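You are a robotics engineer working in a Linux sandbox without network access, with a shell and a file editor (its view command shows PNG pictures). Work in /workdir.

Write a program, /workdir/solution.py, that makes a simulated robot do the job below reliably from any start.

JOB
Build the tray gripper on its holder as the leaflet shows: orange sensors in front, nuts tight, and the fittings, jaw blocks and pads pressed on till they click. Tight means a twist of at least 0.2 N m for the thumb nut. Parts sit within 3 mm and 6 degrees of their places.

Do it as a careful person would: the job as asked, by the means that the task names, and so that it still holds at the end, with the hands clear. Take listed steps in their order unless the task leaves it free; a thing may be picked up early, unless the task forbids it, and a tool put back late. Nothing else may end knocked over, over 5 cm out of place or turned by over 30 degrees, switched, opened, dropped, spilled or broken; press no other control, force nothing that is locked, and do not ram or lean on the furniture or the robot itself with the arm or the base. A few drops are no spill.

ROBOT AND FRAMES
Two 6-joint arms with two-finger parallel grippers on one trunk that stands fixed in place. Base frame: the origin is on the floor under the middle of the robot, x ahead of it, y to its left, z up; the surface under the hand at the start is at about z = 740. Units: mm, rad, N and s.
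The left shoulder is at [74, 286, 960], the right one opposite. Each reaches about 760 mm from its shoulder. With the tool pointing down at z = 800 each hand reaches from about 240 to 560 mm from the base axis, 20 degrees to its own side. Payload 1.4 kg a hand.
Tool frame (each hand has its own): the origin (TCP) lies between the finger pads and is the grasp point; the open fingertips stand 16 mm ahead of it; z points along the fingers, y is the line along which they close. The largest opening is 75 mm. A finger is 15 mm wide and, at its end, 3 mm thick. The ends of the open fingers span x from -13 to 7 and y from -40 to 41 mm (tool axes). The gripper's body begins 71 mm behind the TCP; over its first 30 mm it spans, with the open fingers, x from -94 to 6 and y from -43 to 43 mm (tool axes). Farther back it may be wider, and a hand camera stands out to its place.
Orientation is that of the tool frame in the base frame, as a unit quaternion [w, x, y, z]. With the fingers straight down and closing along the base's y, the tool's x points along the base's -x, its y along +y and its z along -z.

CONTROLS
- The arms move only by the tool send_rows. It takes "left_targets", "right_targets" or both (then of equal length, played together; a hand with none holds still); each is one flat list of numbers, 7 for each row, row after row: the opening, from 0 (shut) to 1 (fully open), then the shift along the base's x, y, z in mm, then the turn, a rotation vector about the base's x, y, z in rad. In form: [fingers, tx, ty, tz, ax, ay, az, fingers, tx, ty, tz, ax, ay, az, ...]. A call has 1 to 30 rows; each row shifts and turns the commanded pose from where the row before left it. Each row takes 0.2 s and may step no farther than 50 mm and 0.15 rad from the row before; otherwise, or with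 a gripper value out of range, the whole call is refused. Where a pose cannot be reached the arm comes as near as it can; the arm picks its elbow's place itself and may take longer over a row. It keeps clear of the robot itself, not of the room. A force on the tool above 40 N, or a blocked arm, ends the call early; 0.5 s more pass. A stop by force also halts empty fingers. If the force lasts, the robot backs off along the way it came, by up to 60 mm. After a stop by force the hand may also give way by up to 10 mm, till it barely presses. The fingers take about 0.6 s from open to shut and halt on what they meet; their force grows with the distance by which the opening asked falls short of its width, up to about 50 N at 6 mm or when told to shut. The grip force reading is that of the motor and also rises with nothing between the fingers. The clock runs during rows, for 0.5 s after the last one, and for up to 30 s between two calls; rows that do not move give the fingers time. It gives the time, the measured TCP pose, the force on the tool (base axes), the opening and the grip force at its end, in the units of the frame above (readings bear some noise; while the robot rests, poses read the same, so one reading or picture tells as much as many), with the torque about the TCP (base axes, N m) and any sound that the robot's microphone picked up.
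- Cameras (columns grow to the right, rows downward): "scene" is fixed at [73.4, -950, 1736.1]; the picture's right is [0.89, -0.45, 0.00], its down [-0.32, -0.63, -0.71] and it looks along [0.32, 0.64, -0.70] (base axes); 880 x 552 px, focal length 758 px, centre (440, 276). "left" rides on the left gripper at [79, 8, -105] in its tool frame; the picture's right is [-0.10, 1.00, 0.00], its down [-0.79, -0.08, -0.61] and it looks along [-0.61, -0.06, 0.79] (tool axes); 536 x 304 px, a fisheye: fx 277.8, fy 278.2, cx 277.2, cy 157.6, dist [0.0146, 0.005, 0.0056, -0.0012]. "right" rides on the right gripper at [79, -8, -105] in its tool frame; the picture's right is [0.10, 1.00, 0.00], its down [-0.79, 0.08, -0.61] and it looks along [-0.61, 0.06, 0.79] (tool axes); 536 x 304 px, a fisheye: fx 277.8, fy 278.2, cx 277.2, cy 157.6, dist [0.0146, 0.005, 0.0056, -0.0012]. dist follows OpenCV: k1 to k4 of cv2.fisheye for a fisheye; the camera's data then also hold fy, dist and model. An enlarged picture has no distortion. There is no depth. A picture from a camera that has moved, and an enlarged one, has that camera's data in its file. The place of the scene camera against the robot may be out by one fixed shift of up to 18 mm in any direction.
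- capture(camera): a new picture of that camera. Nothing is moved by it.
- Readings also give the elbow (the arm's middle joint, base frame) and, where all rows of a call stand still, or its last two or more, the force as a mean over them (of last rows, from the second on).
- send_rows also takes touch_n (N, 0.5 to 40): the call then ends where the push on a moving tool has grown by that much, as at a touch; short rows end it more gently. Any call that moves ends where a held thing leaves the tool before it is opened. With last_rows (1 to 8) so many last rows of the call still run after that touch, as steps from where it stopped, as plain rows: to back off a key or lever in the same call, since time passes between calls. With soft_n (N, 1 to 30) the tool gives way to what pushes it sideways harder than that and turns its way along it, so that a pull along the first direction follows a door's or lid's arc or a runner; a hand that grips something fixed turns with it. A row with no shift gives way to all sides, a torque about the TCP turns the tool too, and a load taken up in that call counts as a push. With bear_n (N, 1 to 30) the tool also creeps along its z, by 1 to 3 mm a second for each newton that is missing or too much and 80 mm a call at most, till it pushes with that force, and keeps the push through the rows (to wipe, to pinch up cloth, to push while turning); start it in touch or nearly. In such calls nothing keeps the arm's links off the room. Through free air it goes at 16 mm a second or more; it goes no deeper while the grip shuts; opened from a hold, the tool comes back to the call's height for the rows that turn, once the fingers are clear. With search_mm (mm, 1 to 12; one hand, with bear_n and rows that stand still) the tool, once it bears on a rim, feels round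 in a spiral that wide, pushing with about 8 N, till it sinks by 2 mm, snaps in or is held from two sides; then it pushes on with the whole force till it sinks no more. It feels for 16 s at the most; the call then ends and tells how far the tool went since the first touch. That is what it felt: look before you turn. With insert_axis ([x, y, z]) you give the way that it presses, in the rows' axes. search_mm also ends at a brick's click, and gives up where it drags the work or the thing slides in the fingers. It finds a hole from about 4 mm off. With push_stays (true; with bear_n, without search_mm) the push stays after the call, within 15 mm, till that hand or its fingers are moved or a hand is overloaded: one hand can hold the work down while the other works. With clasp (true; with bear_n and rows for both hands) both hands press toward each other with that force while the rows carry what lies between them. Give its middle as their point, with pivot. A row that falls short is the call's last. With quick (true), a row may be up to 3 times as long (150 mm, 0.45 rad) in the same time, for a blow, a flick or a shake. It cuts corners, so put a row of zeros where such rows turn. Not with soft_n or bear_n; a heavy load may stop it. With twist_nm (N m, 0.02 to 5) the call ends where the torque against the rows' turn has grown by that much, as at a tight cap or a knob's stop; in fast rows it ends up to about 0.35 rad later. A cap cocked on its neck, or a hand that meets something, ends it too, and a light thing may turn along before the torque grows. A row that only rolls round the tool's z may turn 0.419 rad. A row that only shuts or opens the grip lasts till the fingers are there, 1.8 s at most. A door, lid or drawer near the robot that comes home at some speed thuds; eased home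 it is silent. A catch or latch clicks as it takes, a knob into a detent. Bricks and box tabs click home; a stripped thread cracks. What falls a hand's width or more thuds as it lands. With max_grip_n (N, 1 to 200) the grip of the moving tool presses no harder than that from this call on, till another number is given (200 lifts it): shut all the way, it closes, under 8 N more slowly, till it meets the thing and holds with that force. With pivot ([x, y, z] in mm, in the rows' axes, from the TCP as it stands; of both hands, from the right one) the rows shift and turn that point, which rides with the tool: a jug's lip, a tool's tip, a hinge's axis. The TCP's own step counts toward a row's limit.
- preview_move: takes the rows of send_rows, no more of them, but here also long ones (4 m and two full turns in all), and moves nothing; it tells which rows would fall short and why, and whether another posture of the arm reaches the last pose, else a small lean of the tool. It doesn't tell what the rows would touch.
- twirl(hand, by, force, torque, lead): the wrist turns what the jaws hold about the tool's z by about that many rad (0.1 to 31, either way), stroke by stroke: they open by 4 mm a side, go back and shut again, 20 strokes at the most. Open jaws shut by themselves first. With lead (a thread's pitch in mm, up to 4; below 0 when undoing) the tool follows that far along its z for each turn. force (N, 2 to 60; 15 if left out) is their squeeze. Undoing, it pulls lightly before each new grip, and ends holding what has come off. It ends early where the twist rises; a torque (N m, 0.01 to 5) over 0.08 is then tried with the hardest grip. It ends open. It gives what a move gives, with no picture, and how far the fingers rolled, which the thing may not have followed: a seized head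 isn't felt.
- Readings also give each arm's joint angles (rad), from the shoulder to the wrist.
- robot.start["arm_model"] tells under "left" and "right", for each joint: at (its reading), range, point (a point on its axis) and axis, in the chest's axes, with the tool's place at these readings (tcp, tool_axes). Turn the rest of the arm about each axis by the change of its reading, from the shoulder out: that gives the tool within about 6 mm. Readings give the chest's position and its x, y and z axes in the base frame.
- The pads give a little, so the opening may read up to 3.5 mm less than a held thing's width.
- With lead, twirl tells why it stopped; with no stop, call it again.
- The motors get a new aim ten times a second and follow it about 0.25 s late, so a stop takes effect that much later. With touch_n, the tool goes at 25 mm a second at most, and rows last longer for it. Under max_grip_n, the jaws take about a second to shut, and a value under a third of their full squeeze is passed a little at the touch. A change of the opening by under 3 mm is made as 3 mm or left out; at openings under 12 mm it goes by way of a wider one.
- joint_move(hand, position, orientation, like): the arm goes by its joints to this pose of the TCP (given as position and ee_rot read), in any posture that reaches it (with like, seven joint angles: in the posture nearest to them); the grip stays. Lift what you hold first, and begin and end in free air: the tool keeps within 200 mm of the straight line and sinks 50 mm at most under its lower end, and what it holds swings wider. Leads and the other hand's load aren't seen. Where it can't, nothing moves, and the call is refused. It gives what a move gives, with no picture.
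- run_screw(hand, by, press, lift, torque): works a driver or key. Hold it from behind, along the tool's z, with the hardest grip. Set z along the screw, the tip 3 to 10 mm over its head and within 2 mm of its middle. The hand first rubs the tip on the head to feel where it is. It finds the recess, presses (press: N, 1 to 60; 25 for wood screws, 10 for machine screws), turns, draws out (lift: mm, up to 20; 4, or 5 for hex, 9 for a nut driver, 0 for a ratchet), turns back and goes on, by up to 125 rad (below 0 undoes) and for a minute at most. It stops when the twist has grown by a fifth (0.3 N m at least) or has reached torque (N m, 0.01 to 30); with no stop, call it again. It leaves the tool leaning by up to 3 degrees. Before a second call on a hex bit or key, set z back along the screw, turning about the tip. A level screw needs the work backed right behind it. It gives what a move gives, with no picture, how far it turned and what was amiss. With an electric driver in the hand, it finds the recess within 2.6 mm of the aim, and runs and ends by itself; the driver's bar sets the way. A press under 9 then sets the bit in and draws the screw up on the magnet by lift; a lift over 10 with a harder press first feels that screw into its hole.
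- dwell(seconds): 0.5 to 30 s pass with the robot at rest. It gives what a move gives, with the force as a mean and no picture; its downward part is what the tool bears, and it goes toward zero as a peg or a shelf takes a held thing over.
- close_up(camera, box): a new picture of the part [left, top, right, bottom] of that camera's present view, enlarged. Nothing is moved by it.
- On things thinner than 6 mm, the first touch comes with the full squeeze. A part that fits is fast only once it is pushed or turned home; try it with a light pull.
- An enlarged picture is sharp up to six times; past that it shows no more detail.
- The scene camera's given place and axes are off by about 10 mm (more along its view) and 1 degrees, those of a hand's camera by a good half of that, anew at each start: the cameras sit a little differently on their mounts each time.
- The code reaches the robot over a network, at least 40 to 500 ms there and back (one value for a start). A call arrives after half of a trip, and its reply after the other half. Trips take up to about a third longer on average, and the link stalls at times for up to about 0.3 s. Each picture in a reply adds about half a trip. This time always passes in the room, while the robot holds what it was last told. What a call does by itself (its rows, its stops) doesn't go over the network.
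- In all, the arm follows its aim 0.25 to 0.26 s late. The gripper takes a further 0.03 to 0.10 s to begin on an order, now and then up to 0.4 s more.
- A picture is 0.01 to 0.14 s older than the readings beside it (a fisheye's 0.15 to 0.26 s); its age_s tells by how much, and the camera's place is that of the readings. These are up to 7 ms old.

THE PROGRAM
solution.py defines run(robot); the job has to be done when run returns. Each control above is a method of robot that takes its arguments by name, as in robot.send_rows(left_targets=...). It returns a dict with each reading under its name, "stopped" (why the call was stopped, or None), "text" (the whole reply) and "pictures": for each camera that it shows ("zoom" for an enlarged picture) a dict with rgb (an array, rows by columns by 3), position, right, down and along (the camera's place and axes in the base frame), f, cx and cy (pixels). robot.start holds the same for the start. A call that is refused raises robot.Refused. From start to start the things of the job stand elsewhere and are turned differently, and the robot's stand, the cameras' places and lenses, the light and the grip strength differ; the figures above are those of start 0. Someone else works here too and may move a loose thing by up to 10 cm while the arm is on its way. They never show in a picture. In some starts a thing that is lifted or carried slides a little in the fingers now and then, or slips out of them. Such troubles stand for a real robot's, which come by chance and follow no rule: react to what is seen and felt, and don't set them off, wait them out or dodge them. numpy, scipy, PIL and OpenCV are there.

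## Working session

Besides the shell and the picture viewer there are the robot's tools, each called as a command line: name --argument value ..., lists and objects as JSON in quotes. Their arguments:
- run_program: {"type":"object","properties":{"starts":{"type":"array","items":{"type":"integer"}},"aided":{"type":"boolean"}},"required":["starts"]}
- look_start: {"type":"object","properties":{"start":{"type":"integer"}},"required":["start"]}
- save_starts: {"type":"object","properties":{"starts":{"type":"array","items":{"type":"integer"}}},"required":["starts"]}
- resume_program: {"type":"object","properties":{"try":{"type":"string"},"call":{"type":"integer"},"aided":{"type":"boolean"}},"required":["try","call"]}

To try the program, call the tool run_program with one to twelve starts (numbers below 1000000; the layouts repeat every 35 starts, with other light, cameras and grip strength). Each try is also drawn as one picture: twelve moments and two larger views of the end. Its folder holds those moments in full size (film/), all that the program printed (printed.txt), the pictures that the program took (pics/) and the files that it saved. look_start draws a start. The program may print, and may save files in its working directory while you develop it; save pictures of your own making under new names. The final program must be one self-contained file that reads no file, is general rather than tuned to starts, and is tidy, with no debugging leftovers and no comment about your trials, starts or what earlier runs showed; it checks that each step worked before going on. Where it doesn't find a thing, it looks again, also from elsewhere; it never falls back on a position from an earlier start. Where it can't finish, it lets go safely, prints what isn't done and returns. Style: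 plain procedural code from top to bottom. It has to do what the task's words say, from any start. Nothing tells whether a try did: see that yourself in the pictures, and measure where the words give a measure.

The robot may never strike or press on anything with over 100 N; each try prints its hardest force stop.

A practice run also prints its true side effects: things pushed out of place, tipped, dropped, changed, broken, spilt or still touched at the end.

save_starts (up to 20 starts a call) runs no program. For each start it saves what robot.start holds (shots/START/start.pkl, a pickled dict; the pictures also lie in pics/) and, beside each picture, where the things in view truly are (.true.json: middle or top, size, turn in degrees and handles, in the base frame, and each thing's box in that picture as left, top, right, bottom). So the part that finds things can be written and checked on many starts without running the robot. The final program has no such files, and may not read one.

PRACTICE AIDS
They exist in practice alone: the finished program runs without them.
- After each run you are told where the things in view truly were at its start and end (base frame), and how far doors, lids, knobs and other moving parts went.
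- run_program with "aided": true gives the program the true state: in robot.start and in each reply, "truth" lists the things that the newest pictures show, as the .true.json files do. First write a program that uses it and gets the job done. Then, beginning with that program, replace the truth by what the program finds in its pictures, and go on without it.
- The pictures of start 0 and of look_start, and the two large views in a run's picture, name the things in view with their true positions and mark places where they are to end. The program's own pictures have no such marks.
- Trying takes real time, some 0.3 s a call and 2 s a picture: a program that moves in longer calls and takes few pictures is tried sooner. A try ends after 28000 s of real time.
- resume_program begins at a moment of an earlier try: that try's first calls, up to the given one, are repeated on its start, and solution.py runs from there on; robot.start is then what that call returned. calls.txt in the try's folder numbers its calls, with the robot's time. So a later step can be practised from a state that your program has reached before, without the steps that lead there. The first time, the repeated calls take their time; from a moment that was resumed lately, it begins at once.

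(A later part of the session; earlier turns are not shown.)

```bash
cd /workdir; cat src/30_arm.py src/40_filter.py
```

```text
# ---------------------------------------------------------------------------------- the arms
# Joint values: swing, upper arm from the vertical, elbow bend, wrist pitch, side tilt, roll.

BASE = {"left": np.array([60., 300., 960.]), "right": np.array([60., -300., 960.])}
UPPER_ARM, FOREARM, WRIST_LINK, FOREARM_KINK = 264., 252.3, 74., .2402
WRIST = np.array([-43.7, 0., -166.3])  # in the tool frame
LOWEST = np.array([-1.9, -.9, .2, -1.47, -1.45, -1.99])
HIGHEST = np.array([1.9, 1.9, 2.65, 1.47, 1.45, 1.99])

# An idle arm waits here, out of the way, with its camera on the holder.
PARKED = {"left": np.array([.82, -.15, 1.72, 1.28, -.87, 1.2]), "right": np.array([-.82, -.15, 1.72, 1.28, .87, -1.2])}


def joints_for(hand, T, bias=0.):
    """The joint values of tool frames, and how far their readings keep from the limits (below 0: out of reach)."""
    w, z = apply(T, WRIST) - BASE[hand], T[..., :3, 2]
    swing = np.arctan2(w[..., 1], w[..., 0])
    out = np.stack([np.cos(swing), np.sin(swing), 0 * swing], axis=-1)
    side = np.cross(Z, out)
    lean = (z * side).sum(-1)
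    pitch = np.arctan2((z * out).sum(-1), z[..., 2]) % (2 * np.pi)
    r = (w * out).sum(-1) - 20 - WRIST_LINK * np.sin(pitch)
    h = w[..., 2] - WRIST_LINK * np.cos(pitch)
    cosine = (r * r + h * h - UPPER_ARM ** 2 - FOREARM ** 2) / (2 * UPPER_ARM * FOREARM)
    bend = np.arccos(np.clip(cosine, -1, 1))
    upper = np.arctan2(r, h) - np.arctan2(FOREARM * np.sin(bend), UPPER_ARM + FOREARM * np.cos(bend))
    level = side - z * lean[..., None]
    roll = np.arctan2((level * T[..., :3, 0]).sum(-1), (level * T[..., :3, 1]).sum(-1))
    q = np.stack([swing, upper, bend, pitch - upper - bend - FOREARM_KINK, np.arcsin(np.clip(lean, -1, 1)), roll], axis=-1)
    return q, np.minimum(q - bias - LOWEST, HIGHEST - q + bias).min(-1)


def skeleton(hand, q):
    """The tool frames of joint values, with a point on each joint's axis and the axes."""
    swing, upper, bend, wrist, lean, roll = (q[..., i, None] for i in range(6))
    out = np.cos(swing) * X + np.sin(swing) * Y
    side = np.cross(Z, out)
    link = [np.sin(a) * out + np.cos(a) * Z for a in (upper, upper + bend, upper + bend + FOREARM_KINK + wrist)]
    shoulder = BASE[hand] + 20 * out
    elbow = shoulder + UPPER_ARM * link[0]
    cuff = elbow + FOREARM * link[1]
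    centre = cuff + WRIST_LINK * link[2]
    z = np.cos(lean) * link[2] + np.sin(lean) * side
    level = np.cos(lean) * side - np.sin(lean) * link[2]
    y = np.cos(roll) * level + np.sin(roll) * np.cross(z, level)
    R = np.stack([np.cross(y, z), y, z], axis=-1)
    points = np.stack([BASE[hand] + 0 * out, shoulder, elbow, cuff, centre, centre], axis=-2)
    axes = np.stack([Z + 0 * out, side, side, side, np.cross(link[2], side), z], axis=-2)
    return frame(R, centre - R @ WRIST), points, axes


def gravity_torques(T, points, axes, load):
    """The torque of the links' weight and of the load (kg) on each joint, in N m."""
    masses = (((points[1] + points[2]) / 2, 1.4, 2), ((points[2] + points[3]) / 2, 1., 3), (points[3], .45, 4),
              (points[4], .4, 5), (apply(T, (-40, 0, -100)), .9, 6), (T[:3, 3], load, 6))
    return sum((np.cross(p - points, -Z) * axes).sum(1) * mass * 9.81e-3 * (np.arange(6) < joints) for p, mass, joints in masses)


# ---------------------------------------------------------------------------------- the estimate
# world["x"] and world["P"] are the mean and covariance of all errors. An arm has, per joint, an
# offset, a give under weight, a play by direction and a wobble that changes as it moves. A thing
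# (a camera too) has a small twist on its frame, which is given in the frame of what it is on.

WOBBLE = np.array([.05, .05, .06, .15, .15, .15]) * DEG
ARM_MEAN = np.r_[np.zeros(6), 0, .03, .02, .6, .3, .3, -.08, -.02, -.02, -.03, -.05, -.03, np.zeros(6)] * DEG
ARM_SIGMA = np.r_[np.r_[.8, .6, .6, 2, 2, 2, 0, .05, .06, .4, .5, .5, .05, .04, .04, .1, .1, .1] * DEG, WOBBLE]


def new_errors(mean, covariance):
    """Adds entries to the estimate and gives their slice."""
    n = len(world["x"])
    world["x"] = np.r_[world["x"], mean]
    world["P"] = np.pad(world["P"], (0, len(mean)))
    world["P"][n:, n:] = covariance
    return slice(n, len(world["x"]))


def new_thing(kind):
    return {"kind": kind, "at": new_errors(np.zeros(6), np.eye(6)), "on": None, "base": np.eye(4), "known": False, "done": False}


def locate_hand(arm, read):
    """The true tool frame for a reading, and how it changes with the estimate."""
    _, points, axes = skeleton(arm["name"], joints_for(arm["name"], read)[0])
    load = KINDS[arm["holds"]["kind"]]["mass"] if arm["holds"] else 0
    factors = np.array([np.ones(6), gravity_torques(read, points, axes, load), arm["lag"], np.ones(6)])
    errors = (world["x"][arm["at"]].reshape(4, 6) * factors).sum(0)
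    T, J = np.eye(4), np.zeros((6, len(world["x"])))
    J[:, arm["at"]] = np.tile(np.c_[np.cross(points, axes), axes].T, 4) * factors.ravel()
    for point, axis, error in zip(points, axes, errors):
        R = turn(axis * error)
        T = T @ frame(R, point - R @ point)
    return T @ read, J


def locate(thing):
    """The frame of an arm's tool or of a thing in the base frame, and how it changes with the estimate."""
    if thing is None:
        return np.eye(4), np.zeros((6, len(world["x"])))
    if thing["kind"] == "hand":
        return locate_hand(thing, thing["read"])
    T, J = locate(thing["on"])
    T = T @ thing["base"] @ twist(world["x"][thing["at"]])
    J[:, thing["at"]] += adjoint(T)
    return T, J


def pose(thing):
    return locate(thing)[0]


def middle(thing):
    return apply(pose(thing), SHAPES[thing["kind"]]["middle"])


def relation(thing, other):
    """The frame of a thing in that of another, and how it changes (as a twist of the thing)."""
    (T, J), (U, K) = locate(thing), locate(other)
    return inverse(U) @ T, adjoint(inverse(T)) @ (J - K)


def reading_for(arm, T):
    """What the arm reads when its tool truly is at T."""
    read = T
    for _ in range(4):
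        read = read @ inverse(locate_hand(arm, read)[0]) @ T
    return read


def put(thing, on, base, covariance):
    """Gives a thing a new place and forgets the old one."""
    at = thing["at"]
    thing.update(on=on, base=base, known=True)
    world["x"][at], world["P"][at], world["P"][:, at] = 0, 0, 0
    world["P"][at, at] = covariance


def attach(thing, on, spin=np.eye(4)):
    """Lets a thing ride on something else, from where it is; spin moves its frame within its own symmetry."""
    base, H = relation(thing, on)
    A = np.eye(len(world["x"]))
    A[thing["at"]] = adjoint(inverse(spin)) @ H
    world["P"] = A @ world["P"] @ A.T
    world["x"][thing["at"]] = 0
    thing.update(on=on, base=base @ spin)


def loosen(thing, covariance):
    world["P"][thing["at"], thing["at"]] += covariance


def play(thing, along, around, point=None):
    """A covariance for a thing that shifts and turns about its middle, with the axes of the base frame."""
    A = adjoint(frame(pose(thing)[:3, :3].T, SHAPES[thing["kind"]]["middle"] if point is None else point))
    return without_spin(thing["kind"], A @ spread(np.zeros(3), along, around) @ A.T)


def without_spin(kind, covariance):
    keep = np.r_[np.ones(5), 1e-2 if KINDS[kind].get("sides") == ROUND else 1]
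    return covariance * np.outer(keep, keep)


def wobble_of(arm):
    return slice(arm["at"].stop - 6, arm["at"].stop)


def shake(arm, amount, extra=0.):
    """After a move of that many rad, part of the wobble is new."""
    at, kept = wobble_of(arm), np.exp(-amount / .6)
    world["x"][at] *= kept
    world["P"][at] *= kept
    world["P"][:, at] *= kept
    world["P"][at, at] += np.diag(WOBBLE ** 2) * (1 - kept ** 2 + extra)


def correct(measure, weight, pull=0.):
    """Takes in a measurement: measure() gives values h and their change; they cost h.weight.h / 2 - pull.h."""
    x, P = world["x"].copy(), world["P"]
    for _ in range(3):
        h, H = measure()
        gain = P @ H.T @ np.linalg.inv(np.eye(len(h)) + weight @ H @ P @ H.T)
        world["x"] = x + gain @ (pull - weight @ (h - H @ (world["x"] - x)))
    P = P - gain @ weight @ (H @ P)
    world["P"] = (P + P.T) / 2


def correct_relation(thing, other, T, weight, pull=0.):
    """Takes in that a thing is at T in the frame of another, in the directions that have weight."""
    def measure():
        U, H = relation(thing, other)
        return untwist(inverse(T) @ U), H
    correct(measure, weight, pull)


def other_arm(arm):
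    return world[HANDS[arm["name"] == "left"]]


def things(*kinds):
    return [t for t in world["things"] if t["known"] and (not kinds or t["kind"] in kinds)]


def bodies(but=()):
    """The shapes and frames of all that stands about."""
    return [(SHAPES[t["kind"]], pose(t)) for t in things() if not any(t is b for b in but)] + [(SHELF, np.eye(4))]
```

```bash
cd /workdir; cat src/50_vision.py
```

```text
# ---------------------------------------------------------------------------------- pictures

def project(pic, points):
    """The pixels of points in the camera's frame."""
    xy, z = points[..., :2], points[..., 2:]
    if "dist" not in pic:
        return xy / np.maximum(z, 1) * pic["f"] + pic["centre"]
    r = length(xy)[..., None] + 1e-9
    angle = np.arctan2(r, z)
    return xy / r * angle * np.polyval([*pic["dist"][::-1], 1], angle * angle) * pic["f"] + pic["centre"]


def rays(pic, pixels):
    """The directions, in the camera's frame, in which pixels look."""
    xy = (pixels - pic["centre"]) / pic["f"]
    if "dist" not in pic:
        return unit(np.c_[xy, np.ones(len(xy))])
    r = angle = length(xy) + 1e-9
    for _ in range(4):
        angle = r / np.polyval([*pic["dist"][::-1], 1], angle * angle)
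    return np.c_[xy * (np.sin(angle) / r)[:, None], np.cos(angle)]


def lens_of(data):
    lens = {"f": np.array([data["f"], data.get("fy", data["f"])]), "centre": np.array([data["cx"], data["cy"]]) - .5,
            "size": np.array(data["rgb"].shape[1::-1])}
    return {**lens, "dist": np.array(data["dist"])} if data.get("model") == "fisheye" else lens


def camera_frame(data):
    return square_frame(np.array([data["right"], data["down"], data["along"]]).T, data["position"])


def colour_maps(arm, rgb):
    """Which pixels have which colour, judged against the table's green."""
    logs = np.log(cv2.GaussianBlur(rgb, (0, 0), 1.) + 4)
    a, b, level = logs[..., 0] - logs[..., 1], logs[..., 2] - logs[..., 1], logs.mean(2)
    table = (np.abs(a - arm["green"][0]) < .09) & (np.abs(b - arm["green"][1]) < .09) & (level > 3.4)
    if table.mean() > .08:
        arm["green"] = np.array([np.median(values[table]) for values in (a, b, level)])
    a, b, level = a - arm["green"][0] - .24, b - arm["green"][1] - .14, level - arm["green"][2]
    dull = (np.abs(a) < .3) & (np.abs(b) < .33)
    grey = dull & (a > -.14)
    dark = dull & (level < -.55) & ((a > -.14) | (level < -1.))
    return np.stack([(np.abs(a + .24) < .1) & (np.abs(b + .14) < .14) & ~dark, grey, dark, grey & (level > -.5),
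                     (b > .2) & (a < -.1) | (b > .35), (b < -.45) & (a < .45), (b < -.4) & (a > .33),
                     (a > .5) & (b > -.45)], axis=-1).astype(np.float32)


def edge_maps(smooth):
    """How surely an edge runs through each pixel, for eight directions."""
    gx, gy = (cv2.Sobel(smooth, cv2.CV_32F, *order) / 8 for order in ((1, 0), (0, 1)))
    xx, xy, yy = ((p * q).sum(2) for p, q in ((gx, gx), (gx, gy), (gy, gy)))
    noise = float(np.sqrt(np.median((xx + yy)[::4, ::4])))
    across = [np.sqrt(np.abs(xx * c * c + xy * (2 * c * s) + yy * s * s))
              for k in range(8) for c, s in [(float(np.cos(k * np.pi / 8)), float(np.sin(k * np.pi / 8)))]]
    sure = np.stack([np.maximum(across[k] - 1.5 * across[k - 4] - noise, 0) for k in range(8)], axis=-1)
    return sure / (sure + 2), noise


def read_picture(arm, data):
    """Prepares a picture of an arm's camera, and takes over the arm's reading from it."""
    arm["read"] = camera_frame(data) @ inverse(arm["camera"]["base"])
    rgb = np.asarray(data["rgb"], np.float32)
    smooth = cv2.GaussianBlur(16 * np.sqrt(rgb + 4), (0, 0), .8)
    edges, noise = edge_maps(smooth)
    pic = {**lens_of(data), "arm": arm, "smooth": smooth, "noise": noise, "hand": hand_shape(arm["gap"]),
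           "other hand": hand_shape(other_arm(arm)["gap"]), "edges": [edges], "colours": [colour_maps(arm, rgb)]}
    for _ in range(5):
        pic["edges"].append(cv2.GaussianBlur(cv2.dilate(pic["edges"][-1], np.ones((3, 3)))[::2, ::2], (3, 3), .7))
        pic["colours"].append(cv2.pyrDown(pic["colours"][-1]))
    return pic


def inside(pic, pixels, border=3):
    return ((pixels > border) & (pixels < pic["size"] - 1 - border)).all(-1)


def look_up(maps, level, pixels, channels):
    values = maps[level]
    column, row = (np.clip(pixels[..., i] / 2 ** level + .5, 0, values.shape[1 - i] - 1).astype(int) for i in (0, 1))
    return values[row, column, channels]


def hidden(eye, points, blockers, shrink=.3):
    """Which points cannot be seen from the eye."""
    hit = np.zeros(len(points), bool)
    for body, T in blockers:
        start, way = apply(inverse(T), eye), (points - eye) @ T[:3, :3]
        t = np.clip(way @ (body["middle"] - start) / (way * way).sum(1), 0, 1)
        near = np.flatnonzero(~hit & (length(start + t[:, None] * way - body["middle"]) < body["radius"] - shrink))
        for planes in body["planes"] if len(near) else ():
            rate = way[near] @ planes[:, :3].T + 1e-9
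            t = -(planes[:, :3] @ start + planes[:, 3] + shrink) / rate
            enter, leave = np.where(rate < 0, t, 0).max(1), np.where(rate > 0, t, 1).min(1)
            hit[near] |= np.maximum(enter, 0) < np.minimum(leave, 1)
    return hit


def outline(body, eye):
    """The edge points of a shape that face the eye, with their directions."""
    edges = body["edges"]
    sight = unit(eye - edges[:, :3])
    rows = [edges[np.maximum((sight * edges[:, 6:9]).sum(1), (sight * edges[:, 9:]).sum(1)) > .1, :6]]
    for foot, top, radius in ((r[:3], r[3:6], r[6]) for r in body["rods"]):
        axis, count = unit(top - foot), int(np.clip(length(top - foot) / 1.5, 3, 14))
        away = eye - foot - axis * ((eye - foot) @ axis)
        cosine = radius / length(away)
        for side in (-1, 1) if length(away) > .2 * length(eye - foot) and cosine < 1 else ():
            out = cosine * unit(away) + side * np.sqrt(1 - cosine ** 2) * np.cross(axis, unit(away))
            points = foot + radius * out + np.outer((np.arange(count) + .5) / count, top - foot)
            rows.append(np.c_[points, np.tile(axis, (count, 1))])
    rows = np.vstack(rows)
    return rows[:, :3], rows[:, 3:]


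def coloured(body, up):
    """The patches of a shape that have a known colour when that direction is up."""
    patches = body["patches"].copy()
    patches[(patches[:, 6] == METAL) & (patches[:, 3:6] @ up > .9), 6] = GREY
    return patches[patches[:, 6] < METAL]


def hands_in(pic):
    return [(pic["hand"], pose(pic["arm"])), (pic["other hand"], pose(other_arm(pic["arm"])))]


def in_view(pic, body, C, blockers):
    """The edge points (with directions) and the patches of a shape, at C from the camera, that the picture shows."""
    camera = pose(pic["arm"]["camera"])
    T, eye = camera @ C, inverse(C)[:3, 3]
    points, directions = outline(body, eye)
    patches = coloured(body, T[2, :3])
    patches = patches[(unit(eye - patches[:, :3]) * patches[:, 3:6]).sum(1) > .2]
    every = np.vstack([points, patches[:, :3]])
    seen = inside(pic, project(pic, apply(C, every))) & (apply(C, every)[:, 2] > 10)
    seen[seen] = ~hidden(camera[:3, 3], apply(T, every[seen]), blockers + [(body, T)])
    if body is not pic["hand"]:
        seen[seen] = ~hidden(camera[:3, 3], apply(T, every[seen]), hands_in(pic), -.7)
    return points[seen[:len(points)]], directions[seen[:len(points)]], patches[seen[len(points):]]


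def image_edges(pic, C, points, directions):
    """The pixels of edge points, their normals, and how the pixels move with a twist of the thing."""
    pixels = project(pic, apply(C, points))
    slopes = np.stack([project(pic, apply(C, points + .01 * e)) - pixels for e in (X, Y, Z)], axis=-1) / .01
    along = unit((slopes @ directions[:, :, None])[..., 0])
    moves = np.concatenate([slopes, np.cross(points[:, None], slopes)], axis=-1)
    return pixels, along[:, ::-1] * [-1, 1], moves


def search(pic, C, covariance, points, directions, patches):
    """The twist at which edges and colours agree best, found by a swarm that narrows step by step."""
    random = world["random"]
    keep = random.permutation(len(points))[:110]
    points, directions, patches = points[keep], directions[keep], patches[random.permutation(len(patches))[:50]]
    _, normals, moves = image_edges(pic, C, points, directions)
    stiffness, prior = np.einsum("nij,nik->jk", moves, moves) / len(points), np.linalg.inv(covariance)
    scale = np.sqrt(np.trace(stiffness @ covariance))
    turns = np.round(np.arctan2(normals[:, 1], normals[:, 0]) * 8 / np.pi).astype(int) % 8
    every, colours = np.vstack([points, patches[:, :3]]), patches[:, 6].astype(int)
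    swarm = 1.4 * random.standard_normal((900, 6)) @ np.linalg.cholesky(covariance).T
    swarm[:300] *= random.random((300, 1))
    while True:
        scale *= .55
        level = int(np.clip(np.log2(scale / 1.3), 0, 5))
        pixels = project(pic, apply(C @ twist(swarm), every))
        score = look_up(pic["edges"], level, pixels[:, :len(points)], turns).mean(1) - .002 * (swarm @ prior * swarm).sum(1)
        if len(patches):
            score += .6 * look_up(pic["colours"], max(level - 1, 0), pixels[:, len(points):], colours).sum(1) / (len(patches) + 2)
        best = swarm[np.argsort(-score)[:25]]
        if scale < 1.2:
            return best[0]
        jitter = np.linalg.cholesky(np.linalg.inv(2 * prior + stiffness / (.4 * scale) ** 2))
        swarm = np.vstack([best, best[(25 * random.random(275) ** 2).astype(int)] + random.standard_normal((275, 6)) @ jitter.T])


def edge_peaks(pic, pixels, normals, reach):
    """Where, along each normal, the picture has edges, and how strong they are."""
    steps = np.arange(-reach - 1, reach + 1.01, .5)
    profile = 0
    for aside in (-1.5, 0, 1.5):
        at = (pixels[:, None] + steps[:, None] * normals[:, None] + aside * normals[:, None, ::-1] * [1, -1]).astype(np.float32)
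        profile = profile + cv2.remap(pic["smooth"], at[..., 0], at[..., 1], cv2.INTER_CUBIC, borderMode=cv2.BORDER_REPLICATE) / 3
    slope = length(profile[:, 2:] - profile[:, :-2])
    before, here, after = slope[:, :-2], slope[:, 1:-1], slope[:, 2:]
    peak = (here >= before) & (here > after) & (here > .8 + 1.5 * pic["noise"])
    return steps[2:-2] + .25 * (before - after) / np.minimum(before - 2 * here + after, -1e-6), np.where(peak, np.minimum(here, 20), 0)


def match(pic, body, start, covariance, blockers):
    """Fits a shape to a picture, from the frame start in the camera's. None if too little of it is in view."""
    view = in_view(pic, body, start, blockers)
    if len(view[0]) < 12:
        return None
    covariance = covariance + spread(body["middle"], .1, .1)
    C = start @ twist(search(pic, start, covariance, *view))
    points, directions, patches = in_view(pic, body, C, blockers)
    if len(points) < 12:
        return None
    distance = length(apply(C, points.mean(0)))
    blur = max(.55, .12 * pic["f"][0] / distance)
    prior, rows = np.linalg.inv(4 * covariance), np.arange(len(points))
    for width in (3 * blur, 2 * blur, 1.3 * blur, blur):
        pixels, normals, moves = image_edges(pic, C, points, directions)
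        offsets, strengths = edge_peaks(pic, pixels, normals, np.ceil(2.5 * width))
        J, step, so_far = np.einsum("ni,nij->nj", normals, moves), np.zeros(6), untwist(inverse(start) @ C)
        for _ in range(3):
            chosen = (strengths / (1 + ((offsets - (J @ step)[:, None]) / width) ** 2)).argmax(1)
            found, offset = strengths[rows, chosen] > 0, offsets[rows, chosen]
            weights = found / (1 + ((offset - J @ step) / width) ** 2) ** 2 / (2 * blur) ** 2
            weight = J.T @ (J * weights[:, None])
            step = np.linalg.solve(weight + prior, J.T @ (weights * offset) - prior @ so_far)
        C = C @ twist(step)
    hits = found & (np.abs(offset - J @ step) < 1.5 * blur)
    agree = look_up(pic["colours"], 0, project(pic, apply(C, patches[:, :3])), patches[:, 6].astype(int))

    # The shape itself is not exact, which limits what one picture can tell.
    size, slack = np.sqrt(points.var(0).sum()), .06 + .25 * distance / pic["f"][0]
    sight = unit(inverse(C)[:3, 3] - points.mean(0))
    floor = spread(points.mean(0), slack, 1.5 * slack / size / DEG)
    floor[:3, :3] += np.outer(sight, sight) * (distance * slack / size) ** 2
    damping = np.linalg.inv(np.eye(6) + weight @ floor)
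    weight, pull = damping @ weight, damping @ (J.T @ (weights * (offset - J @ step)))
    off = pull + weight @ untwist(inverse(start) @ C)
    surprise = off @ np.linalg.pinv(weight + weight @ covariance @ weight, 1e-9, True) @ off
    return {"C": C, "weight": (weight + weight.T) / 2, "pull": pull, "surprise": surprise, "count": len(points),
            "edges": hits.mean(), "colours": (agree.sum() + 1) / (len(agree) + 1), "scale": distance / pic["f"][0]}


def convincing(fit, edges=.5):
    return fit is not None and fit["edges"] > edges and fit["colours"] > .6 and fit["count"] * (fit["edges"] - .3) > 5


def merit(fit, T=np.eye(4)):
    """How well a fit of a thing at T explains the picture; upright is the more likely."""
    return fit["count"] * (fit["edges"] - .5) + 15 * fit["colours"] + 3 * T[2, 2] if fit else -np.inf


def try_fit(pic, thing, at=slice(0), doubt=np.zeros((0, 0))):
    """Fits a thing where it is thought to be; doubt is a further covariance of the errors at."""
    C, H = relation(thing, pic["arm"]["camera"])
    return match(pic, SHAPES[thing["kind"]], C, H @ world["P"] @ H.T + H[:, at] @ doubt @ H[:, at].T, bodies(but=[thing]))


def accept(pic, thing, fit):
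    correct_relation(thing, pic["arm"]["camera"], fit["C"], fit["weight"], fit["pull"])
    thing["seen"] = world["pictures"]


def observe(pic, thing, doubts=(), at=None):
    """Takes in what a picture shows of a thing, even if its place (or the errors at) changed by one of these covariances."""
    fit, at, change = try_fit(pic, thing), at or thing["at"], 0.
    for doubt in doubts:
        plausible = convincing(fit) and fit["surprise"] < 14
        if plausible and convincing(fit, .85):
            break
        other = try_fit(pic, thing, at, doubt)
        if convincing(other) and (merit(other) - merit(fit)) / (2 + .04 * other["count"]) > (1 if plausible else -1):
            fit, change = other, doubt
    if not convincing(fit) or fit["surprise"] > 30:
        return False
    world["P"][at, at] += change
    accept(pic, thing, fit)
    return True


def observe_fingers(pic):
    """The fingers in the picture tell how the camera sits on the hand."""
    arm = pic["arm"]
    C, H = relation(arm, arm["camera"])
    load = [(SHAPES[arm["holds"]["kind"]], pose(arm["holds"]))] if arm["holds"] else []
    fit = match(pic, pic["hand"], C, H @ world["P"] @ H.T, load)
    if not convincing(fit, .6):
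        return False
    accept(pic, arm, fit)
    return True


def take_bearings(pic, but=()):
    """Takes in the things that stand firm in a picture, the largest first."""
    view, count = inverse(pose(pic["arm"]["camera"])), 0
    for thing in sorted(things(), key=lambda t: (t["kind"] not in FIXTURES, -SHAPES[t["kind"]]["radius"])):
        body = SHAPES[thing["kind"]]
        if thing["kind"] == "leaflet" or any(thing is b for b in but) or thing["on"] and thing["on"]["kind"] == "hand":
            continue
        corners = apply(view @ pose(thing), body["edges"][::4, :3])
        large = body["radius"] * pic["f"][0] / length(corners.mean(0)) > 30
        if count < 5 and large and (inside(pic, project(pic, corners)) & (corners[:, 2] > 10)).mean() > .25:
            count += observe(pic, thing, [] if count else [np.diag(16 * WOBBLE ** 2)], wobble_of(pic["arm"]))
    return count


# ---------------------------------------------------------------------------------- finding things

def table_points(pic, pixels, height=0.):
    """Where the rays of pixels meet a level at that height over the table."""
    camera = pose(pic["arm"]["camera"])
    way = rays(pic, pixels) @ camera[:3, :3].T
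    return camera[:3, 3] + way * ((TABLE + height - camera[2, 3]) / np.minimum(way[:, 2], -.05))[:, None]


def open_pixels(pic):
    """A mask of the pixels in which no known thing shows (1), and which also lie on the table nearby (2)."""
    width, height = pic["size"]
    grid = np.stack(np.meshgrid(np.arange(1.5, width, 4.), np.arange(1.5, height, 4.)), axis=-1)
    points, eye = table_points(pic, grid.reshape(-1, 2)), pose(pic["arm"]["camera"])[:3, 3]
    free = ~(hidden(eye, points, bodies(), -3.) | hidden(eye, points, hands_in(pic), -2.))
    free = (free * (1 + (length(points - eye) < 600))).reshape(grid.shape[:2]).astype(np.uint8)
    free = cv2.erode(cv2.resize(free, (width, height), interpolation=cv2.INTER_NEAREST), np.ones((3, 3)))
    green, top = cv2.erode((pic["colours"][0][..., GREEN] > 0).astype(np.uint8), np.ones((5, 5))), np.ones_like(free)
    if green.any():
        cv2.fillConvexPoly(top, cv2.convexHull(cv2.findNonZero(green)), 2)
    return np.minimum(free, top)


def blobs(pic, mask):
    """The connected spots of a mask, largest first: their pixels and their area on the table."""
    count, labels, stats, centres = cv2.connectedComponentsWithStats(mask.astype(np.uint8))
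    scales = length(table_points(pic, centres, 15) - pose(pic["arm"]["camera"])[:3, 3]) / pic["f"][0]
    areas = stats[:, 4] * scales ** 2
    return [(np.argwhere(labels == i)[:, ::-1].astype(float), areas[i])
            for i in np.argsort(-areas) if i and stats[i, 4] >= 6 and areas[i] > 8]


def guess(pic, kind, rest, pixels, area, free):
    """Lays a thing on a spot in many ways, and gives the frame whose colours agree best, with their share."""
    body, random = FILLED.get(kind, SHAPES[kind]), world["random"]
    base = resting(kind, rest)
    patches = coloured(body, base[2, :3])
    points, normals, colours = apply(base, patches[:, :3]), patches[:, 3:6] @ base[:3, :3].T, patches[:, 6].astype(int)
    colours[(colours == GREY) & (kind != "holder")] = KINDS[kind]["colour"] if kind in ("head", "plate") else GREY
    seeds = points[(colours == KINDS[kind]["colour"]) & (normals[:, 2] > -.1)]
    count = int(np.clip(2 * area, 600, 2500))
    seeds = seeds[random.integers(len(seeds), size=count)]
    yaws = about(Z, random.uniform(-1, 1, count) * (.3 if kind == "leaflet" else np.pi))
    targets = table_points(pic, pixels[random.integers(len(pixels), size=count)], seeds[:, 2] - TABLE)
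    places = shift(targets) @ yaws @ shift(-seeds)
    keep = random.permutation(np.flatnonzero(normals[:, 2] > -.1))[:70]
    view = inverse(pose(pic["arm"]["camera"])) @ places
    spots = apply(view, points[keep])
    facing = (unit(spots) * (normals[keep] @ np.swapaxes(view[:, :3, :3], 1, 2))).sum(-1) < -.2
    at = project(pic, spots)
    known = (look_up([free[..., None]], 0, at, 0) > 0) & inside(pic, at)
    agree = np.where(known, look_up(pic["colours"], 0, at, colours[keep]), .5)
    share = (agree * facing).sum(1) / (facing.sum(1) + .2)
    return places[share.argmax()] @ base, share.max()


def stands_alone(pic, body, T, free):
    """The share of green round a thing's outline, as far as nothing known is there."""
    corners = project(pic, apply(inverse(pose(pic["arm"]["camera"])) @ T, body["corners"]))
    mask = np.zeros_like(free)
    cv2.fillConvexPoly(mask, cv2.convexHull(corners.round().astype(np.int32)), 1)
    around = (cv2.dilate(mask, np.ones((13, 13))) - cv2.dilate(mask, np.ones((5, 5)))) * (free > 0)
    return (pic["colours"][0][..., GREEN] * around).sum() / (around.sum() + 1e-9)


def has_room(pic, body, T):
    """Whether a shape at T is mostly within the picture and runs through nothing else."""
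    points = apply(T, np.vstack([body["edges"][::2, :3], body["patches"][::2, :3]]))
    shown = inside(pic, project(pic, apply(inverse(pose(pic["arm"]["camera"])), points))).mean()
    return shown > .55 and all(distance_to(other, apply(inverse(U), points)).min() > -4 for other, U in bodies())


def try_place(pic, thing, T, reach):
    """Fits a thing that may rest on the table within reach of T."""
    body = FILLED.get(thing["kind"], SHAPES[thing["kind"]])
    put(thing, None, T, np.eye(6))
    put(thing, None, T, play(thing, (60, 60, .3), (.3, .3, 12)))
    C, H = relation(thing, pic["arm"]["camera"])
    sight = unit(inverse(C)[:3, 3] - body["middle"])
    across = np.c_[np.eye(3) - np.outer(sight, sight), np.zeros((3, 3))] @ adjoint(shift(-body["middle"])) / reach
    covariance = np.linalg.inv(np.linalg.inv(H @ world["P"] @ H.T + 1e-9 * np.eye(6)) + across.T @ across)
    fit = match(pic, body, C, covariance, bodies(but=[thing]))
    thing["known"] = False
    if fit:
        level = np.c_[T[:2, :3], np.zeros((2, 3))]
        fit["pinned"] = np.linalg.eigvalsh(level @ fit["weight"] @ level.T)[0] > .1
        fit["T"] = T
    return fit


def settle(pic, thing, fit):
    """Makes a fit from try_place the thing's place."""
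    put(thing, None, fit["T"], np.eye(6))
    loose = thing["kind"] not in FIXTURES
    put(thing, None, fit["T"], play(thing, (60, 60, .3 if loose else .1), (.3, .3, 30) if loose else (.05, .05, 30)))
    accept(pic, thing, fit)
    attach(thing, None)
    for kind, T in KIT.get(thing["kind"], ()):
        part = next(t for t in world["things"] if t["kind"] == kind and not t["known"])
        sigma = {"plate": ((.4, .4, .1), (1.5, .3, .3)), "pin": ((.3, .3, .5), (1.2, .7, 0))}.get(kind, ((.25, .25, .1), (.7, .7, 0)))
        put(part, thing, T, spread(KINDS[kind]["travel"] / 2 * Z, *sigma))


def turn_over(pic, thing):
    """Changes a part's frame by a half turn if the picture is the better explained by that. Tells whether it did."""
    body, C = SHAPES[thing["kind"]], relation(thing, pic["arm"]["camera"])[0]
    flips = [np.eye(4)] + [shift(body["middle"]) @ about(axis, np.pi) @ shift(-body["middle"]) for axis in FLIPS.get(thing["kind"], ())]
    if len(flips) == 1:
        return False
    merits = [merit(match(pic, body, C @ F, spread(body["middle"], .4, .3), bodies(but=[thing])), pose(thing) @ F) for F in flips]
    best = np.argmax(merits - 4. * (np.arange(len(flips)) > 0))
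    attach(thing, thing["on"], flips[best])
    return best > 0


def identify(pic, thing, pixels, area, free):
    """The best way in which a spot can be that thing, or None."""
    kind, fits = thing["kind"], []
    body = FILLED.get(kind, SHAPES[kind])
    for rest in KINDS[kind]["rests"]:
        T, share = guess(pic, kind, rest, pixels, area, free)
        centre = apply(T, body["middle"] * (kind not in FIXTURES))
        for yaw in {"stand": (0, 90), "holder": (0, 180), "rack": (0, 180)}.get(kind, (0,)) if share > .65 else ():
            fits.append(try_place(pic, thing, shift(centre) @ about(Z, yaw * DEG) @ shift(-centre) @ T, 2 + .06 * body["radius"]))
    camera = pose(pic["arm"]["camera"])
    fits = [fit for fit in fits if convincing(fit, .85 if kind == "leaflet" else .55) and fit["colours"] > .7 and fit["pinned"]
            and (kind in FIXTURES or has_room(pic, body, camera @ fit["C"]) and stands_alone(pic, body, camera @ fit["C"], free) > .6)]
    return max(fits, key=lambda fit: merit(fit, fit["T"]), default=None)


SPOT_AREAS = {"holder": (200, 3e3), "rack": (20, 2e3), "block": (30, 600), "leaflet": (4e3, 1e6), "stand": (3e3, 4e4),
              "head": (1200, 3e4), "adapter": (2500, 3e4), "jaw": (700, 2e4), "nut": (200, 3e3), "pad": (400, 1.5e4),
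              "buffer": (100, 1e3), "sensor": (60, 800), "fitting": (25, 400), "pin": (70, 600), "plate": (1500, 2e4),
              "dowel": (8, 400)}


def recognise(pic, kinds):
    """Looks in a picture for the things of these kinds whose place is not known. Gives the open pixels that are left."""
    free = open_pixels(pic)
    for kind in kinds:
        colour = pic["colours"][0][..., KINDS[kind]["colour"]] > 0
        tried = np.zeros(free.shape, bool)
        while thing := next((t for t in world["things"] if t["kind"] == kind and not t["known"]), None):
            low, high = SPOT_AREAS[kind]
            spot = next(((p, a) for p, a in blobs(pic, colour & ~tried & (free > 1)) if low < a < high), None)
            if spot is None:
                break
            fit = identify(pic, thing, *spot, free)
            if fit:
                settle(pic, thing, fit)
                turn_over(pic, thing)
                free = open_pixels(pic)
            else:
                tried[tuple(spot[0].astype(int).T[::-1])] = True
    return free
```

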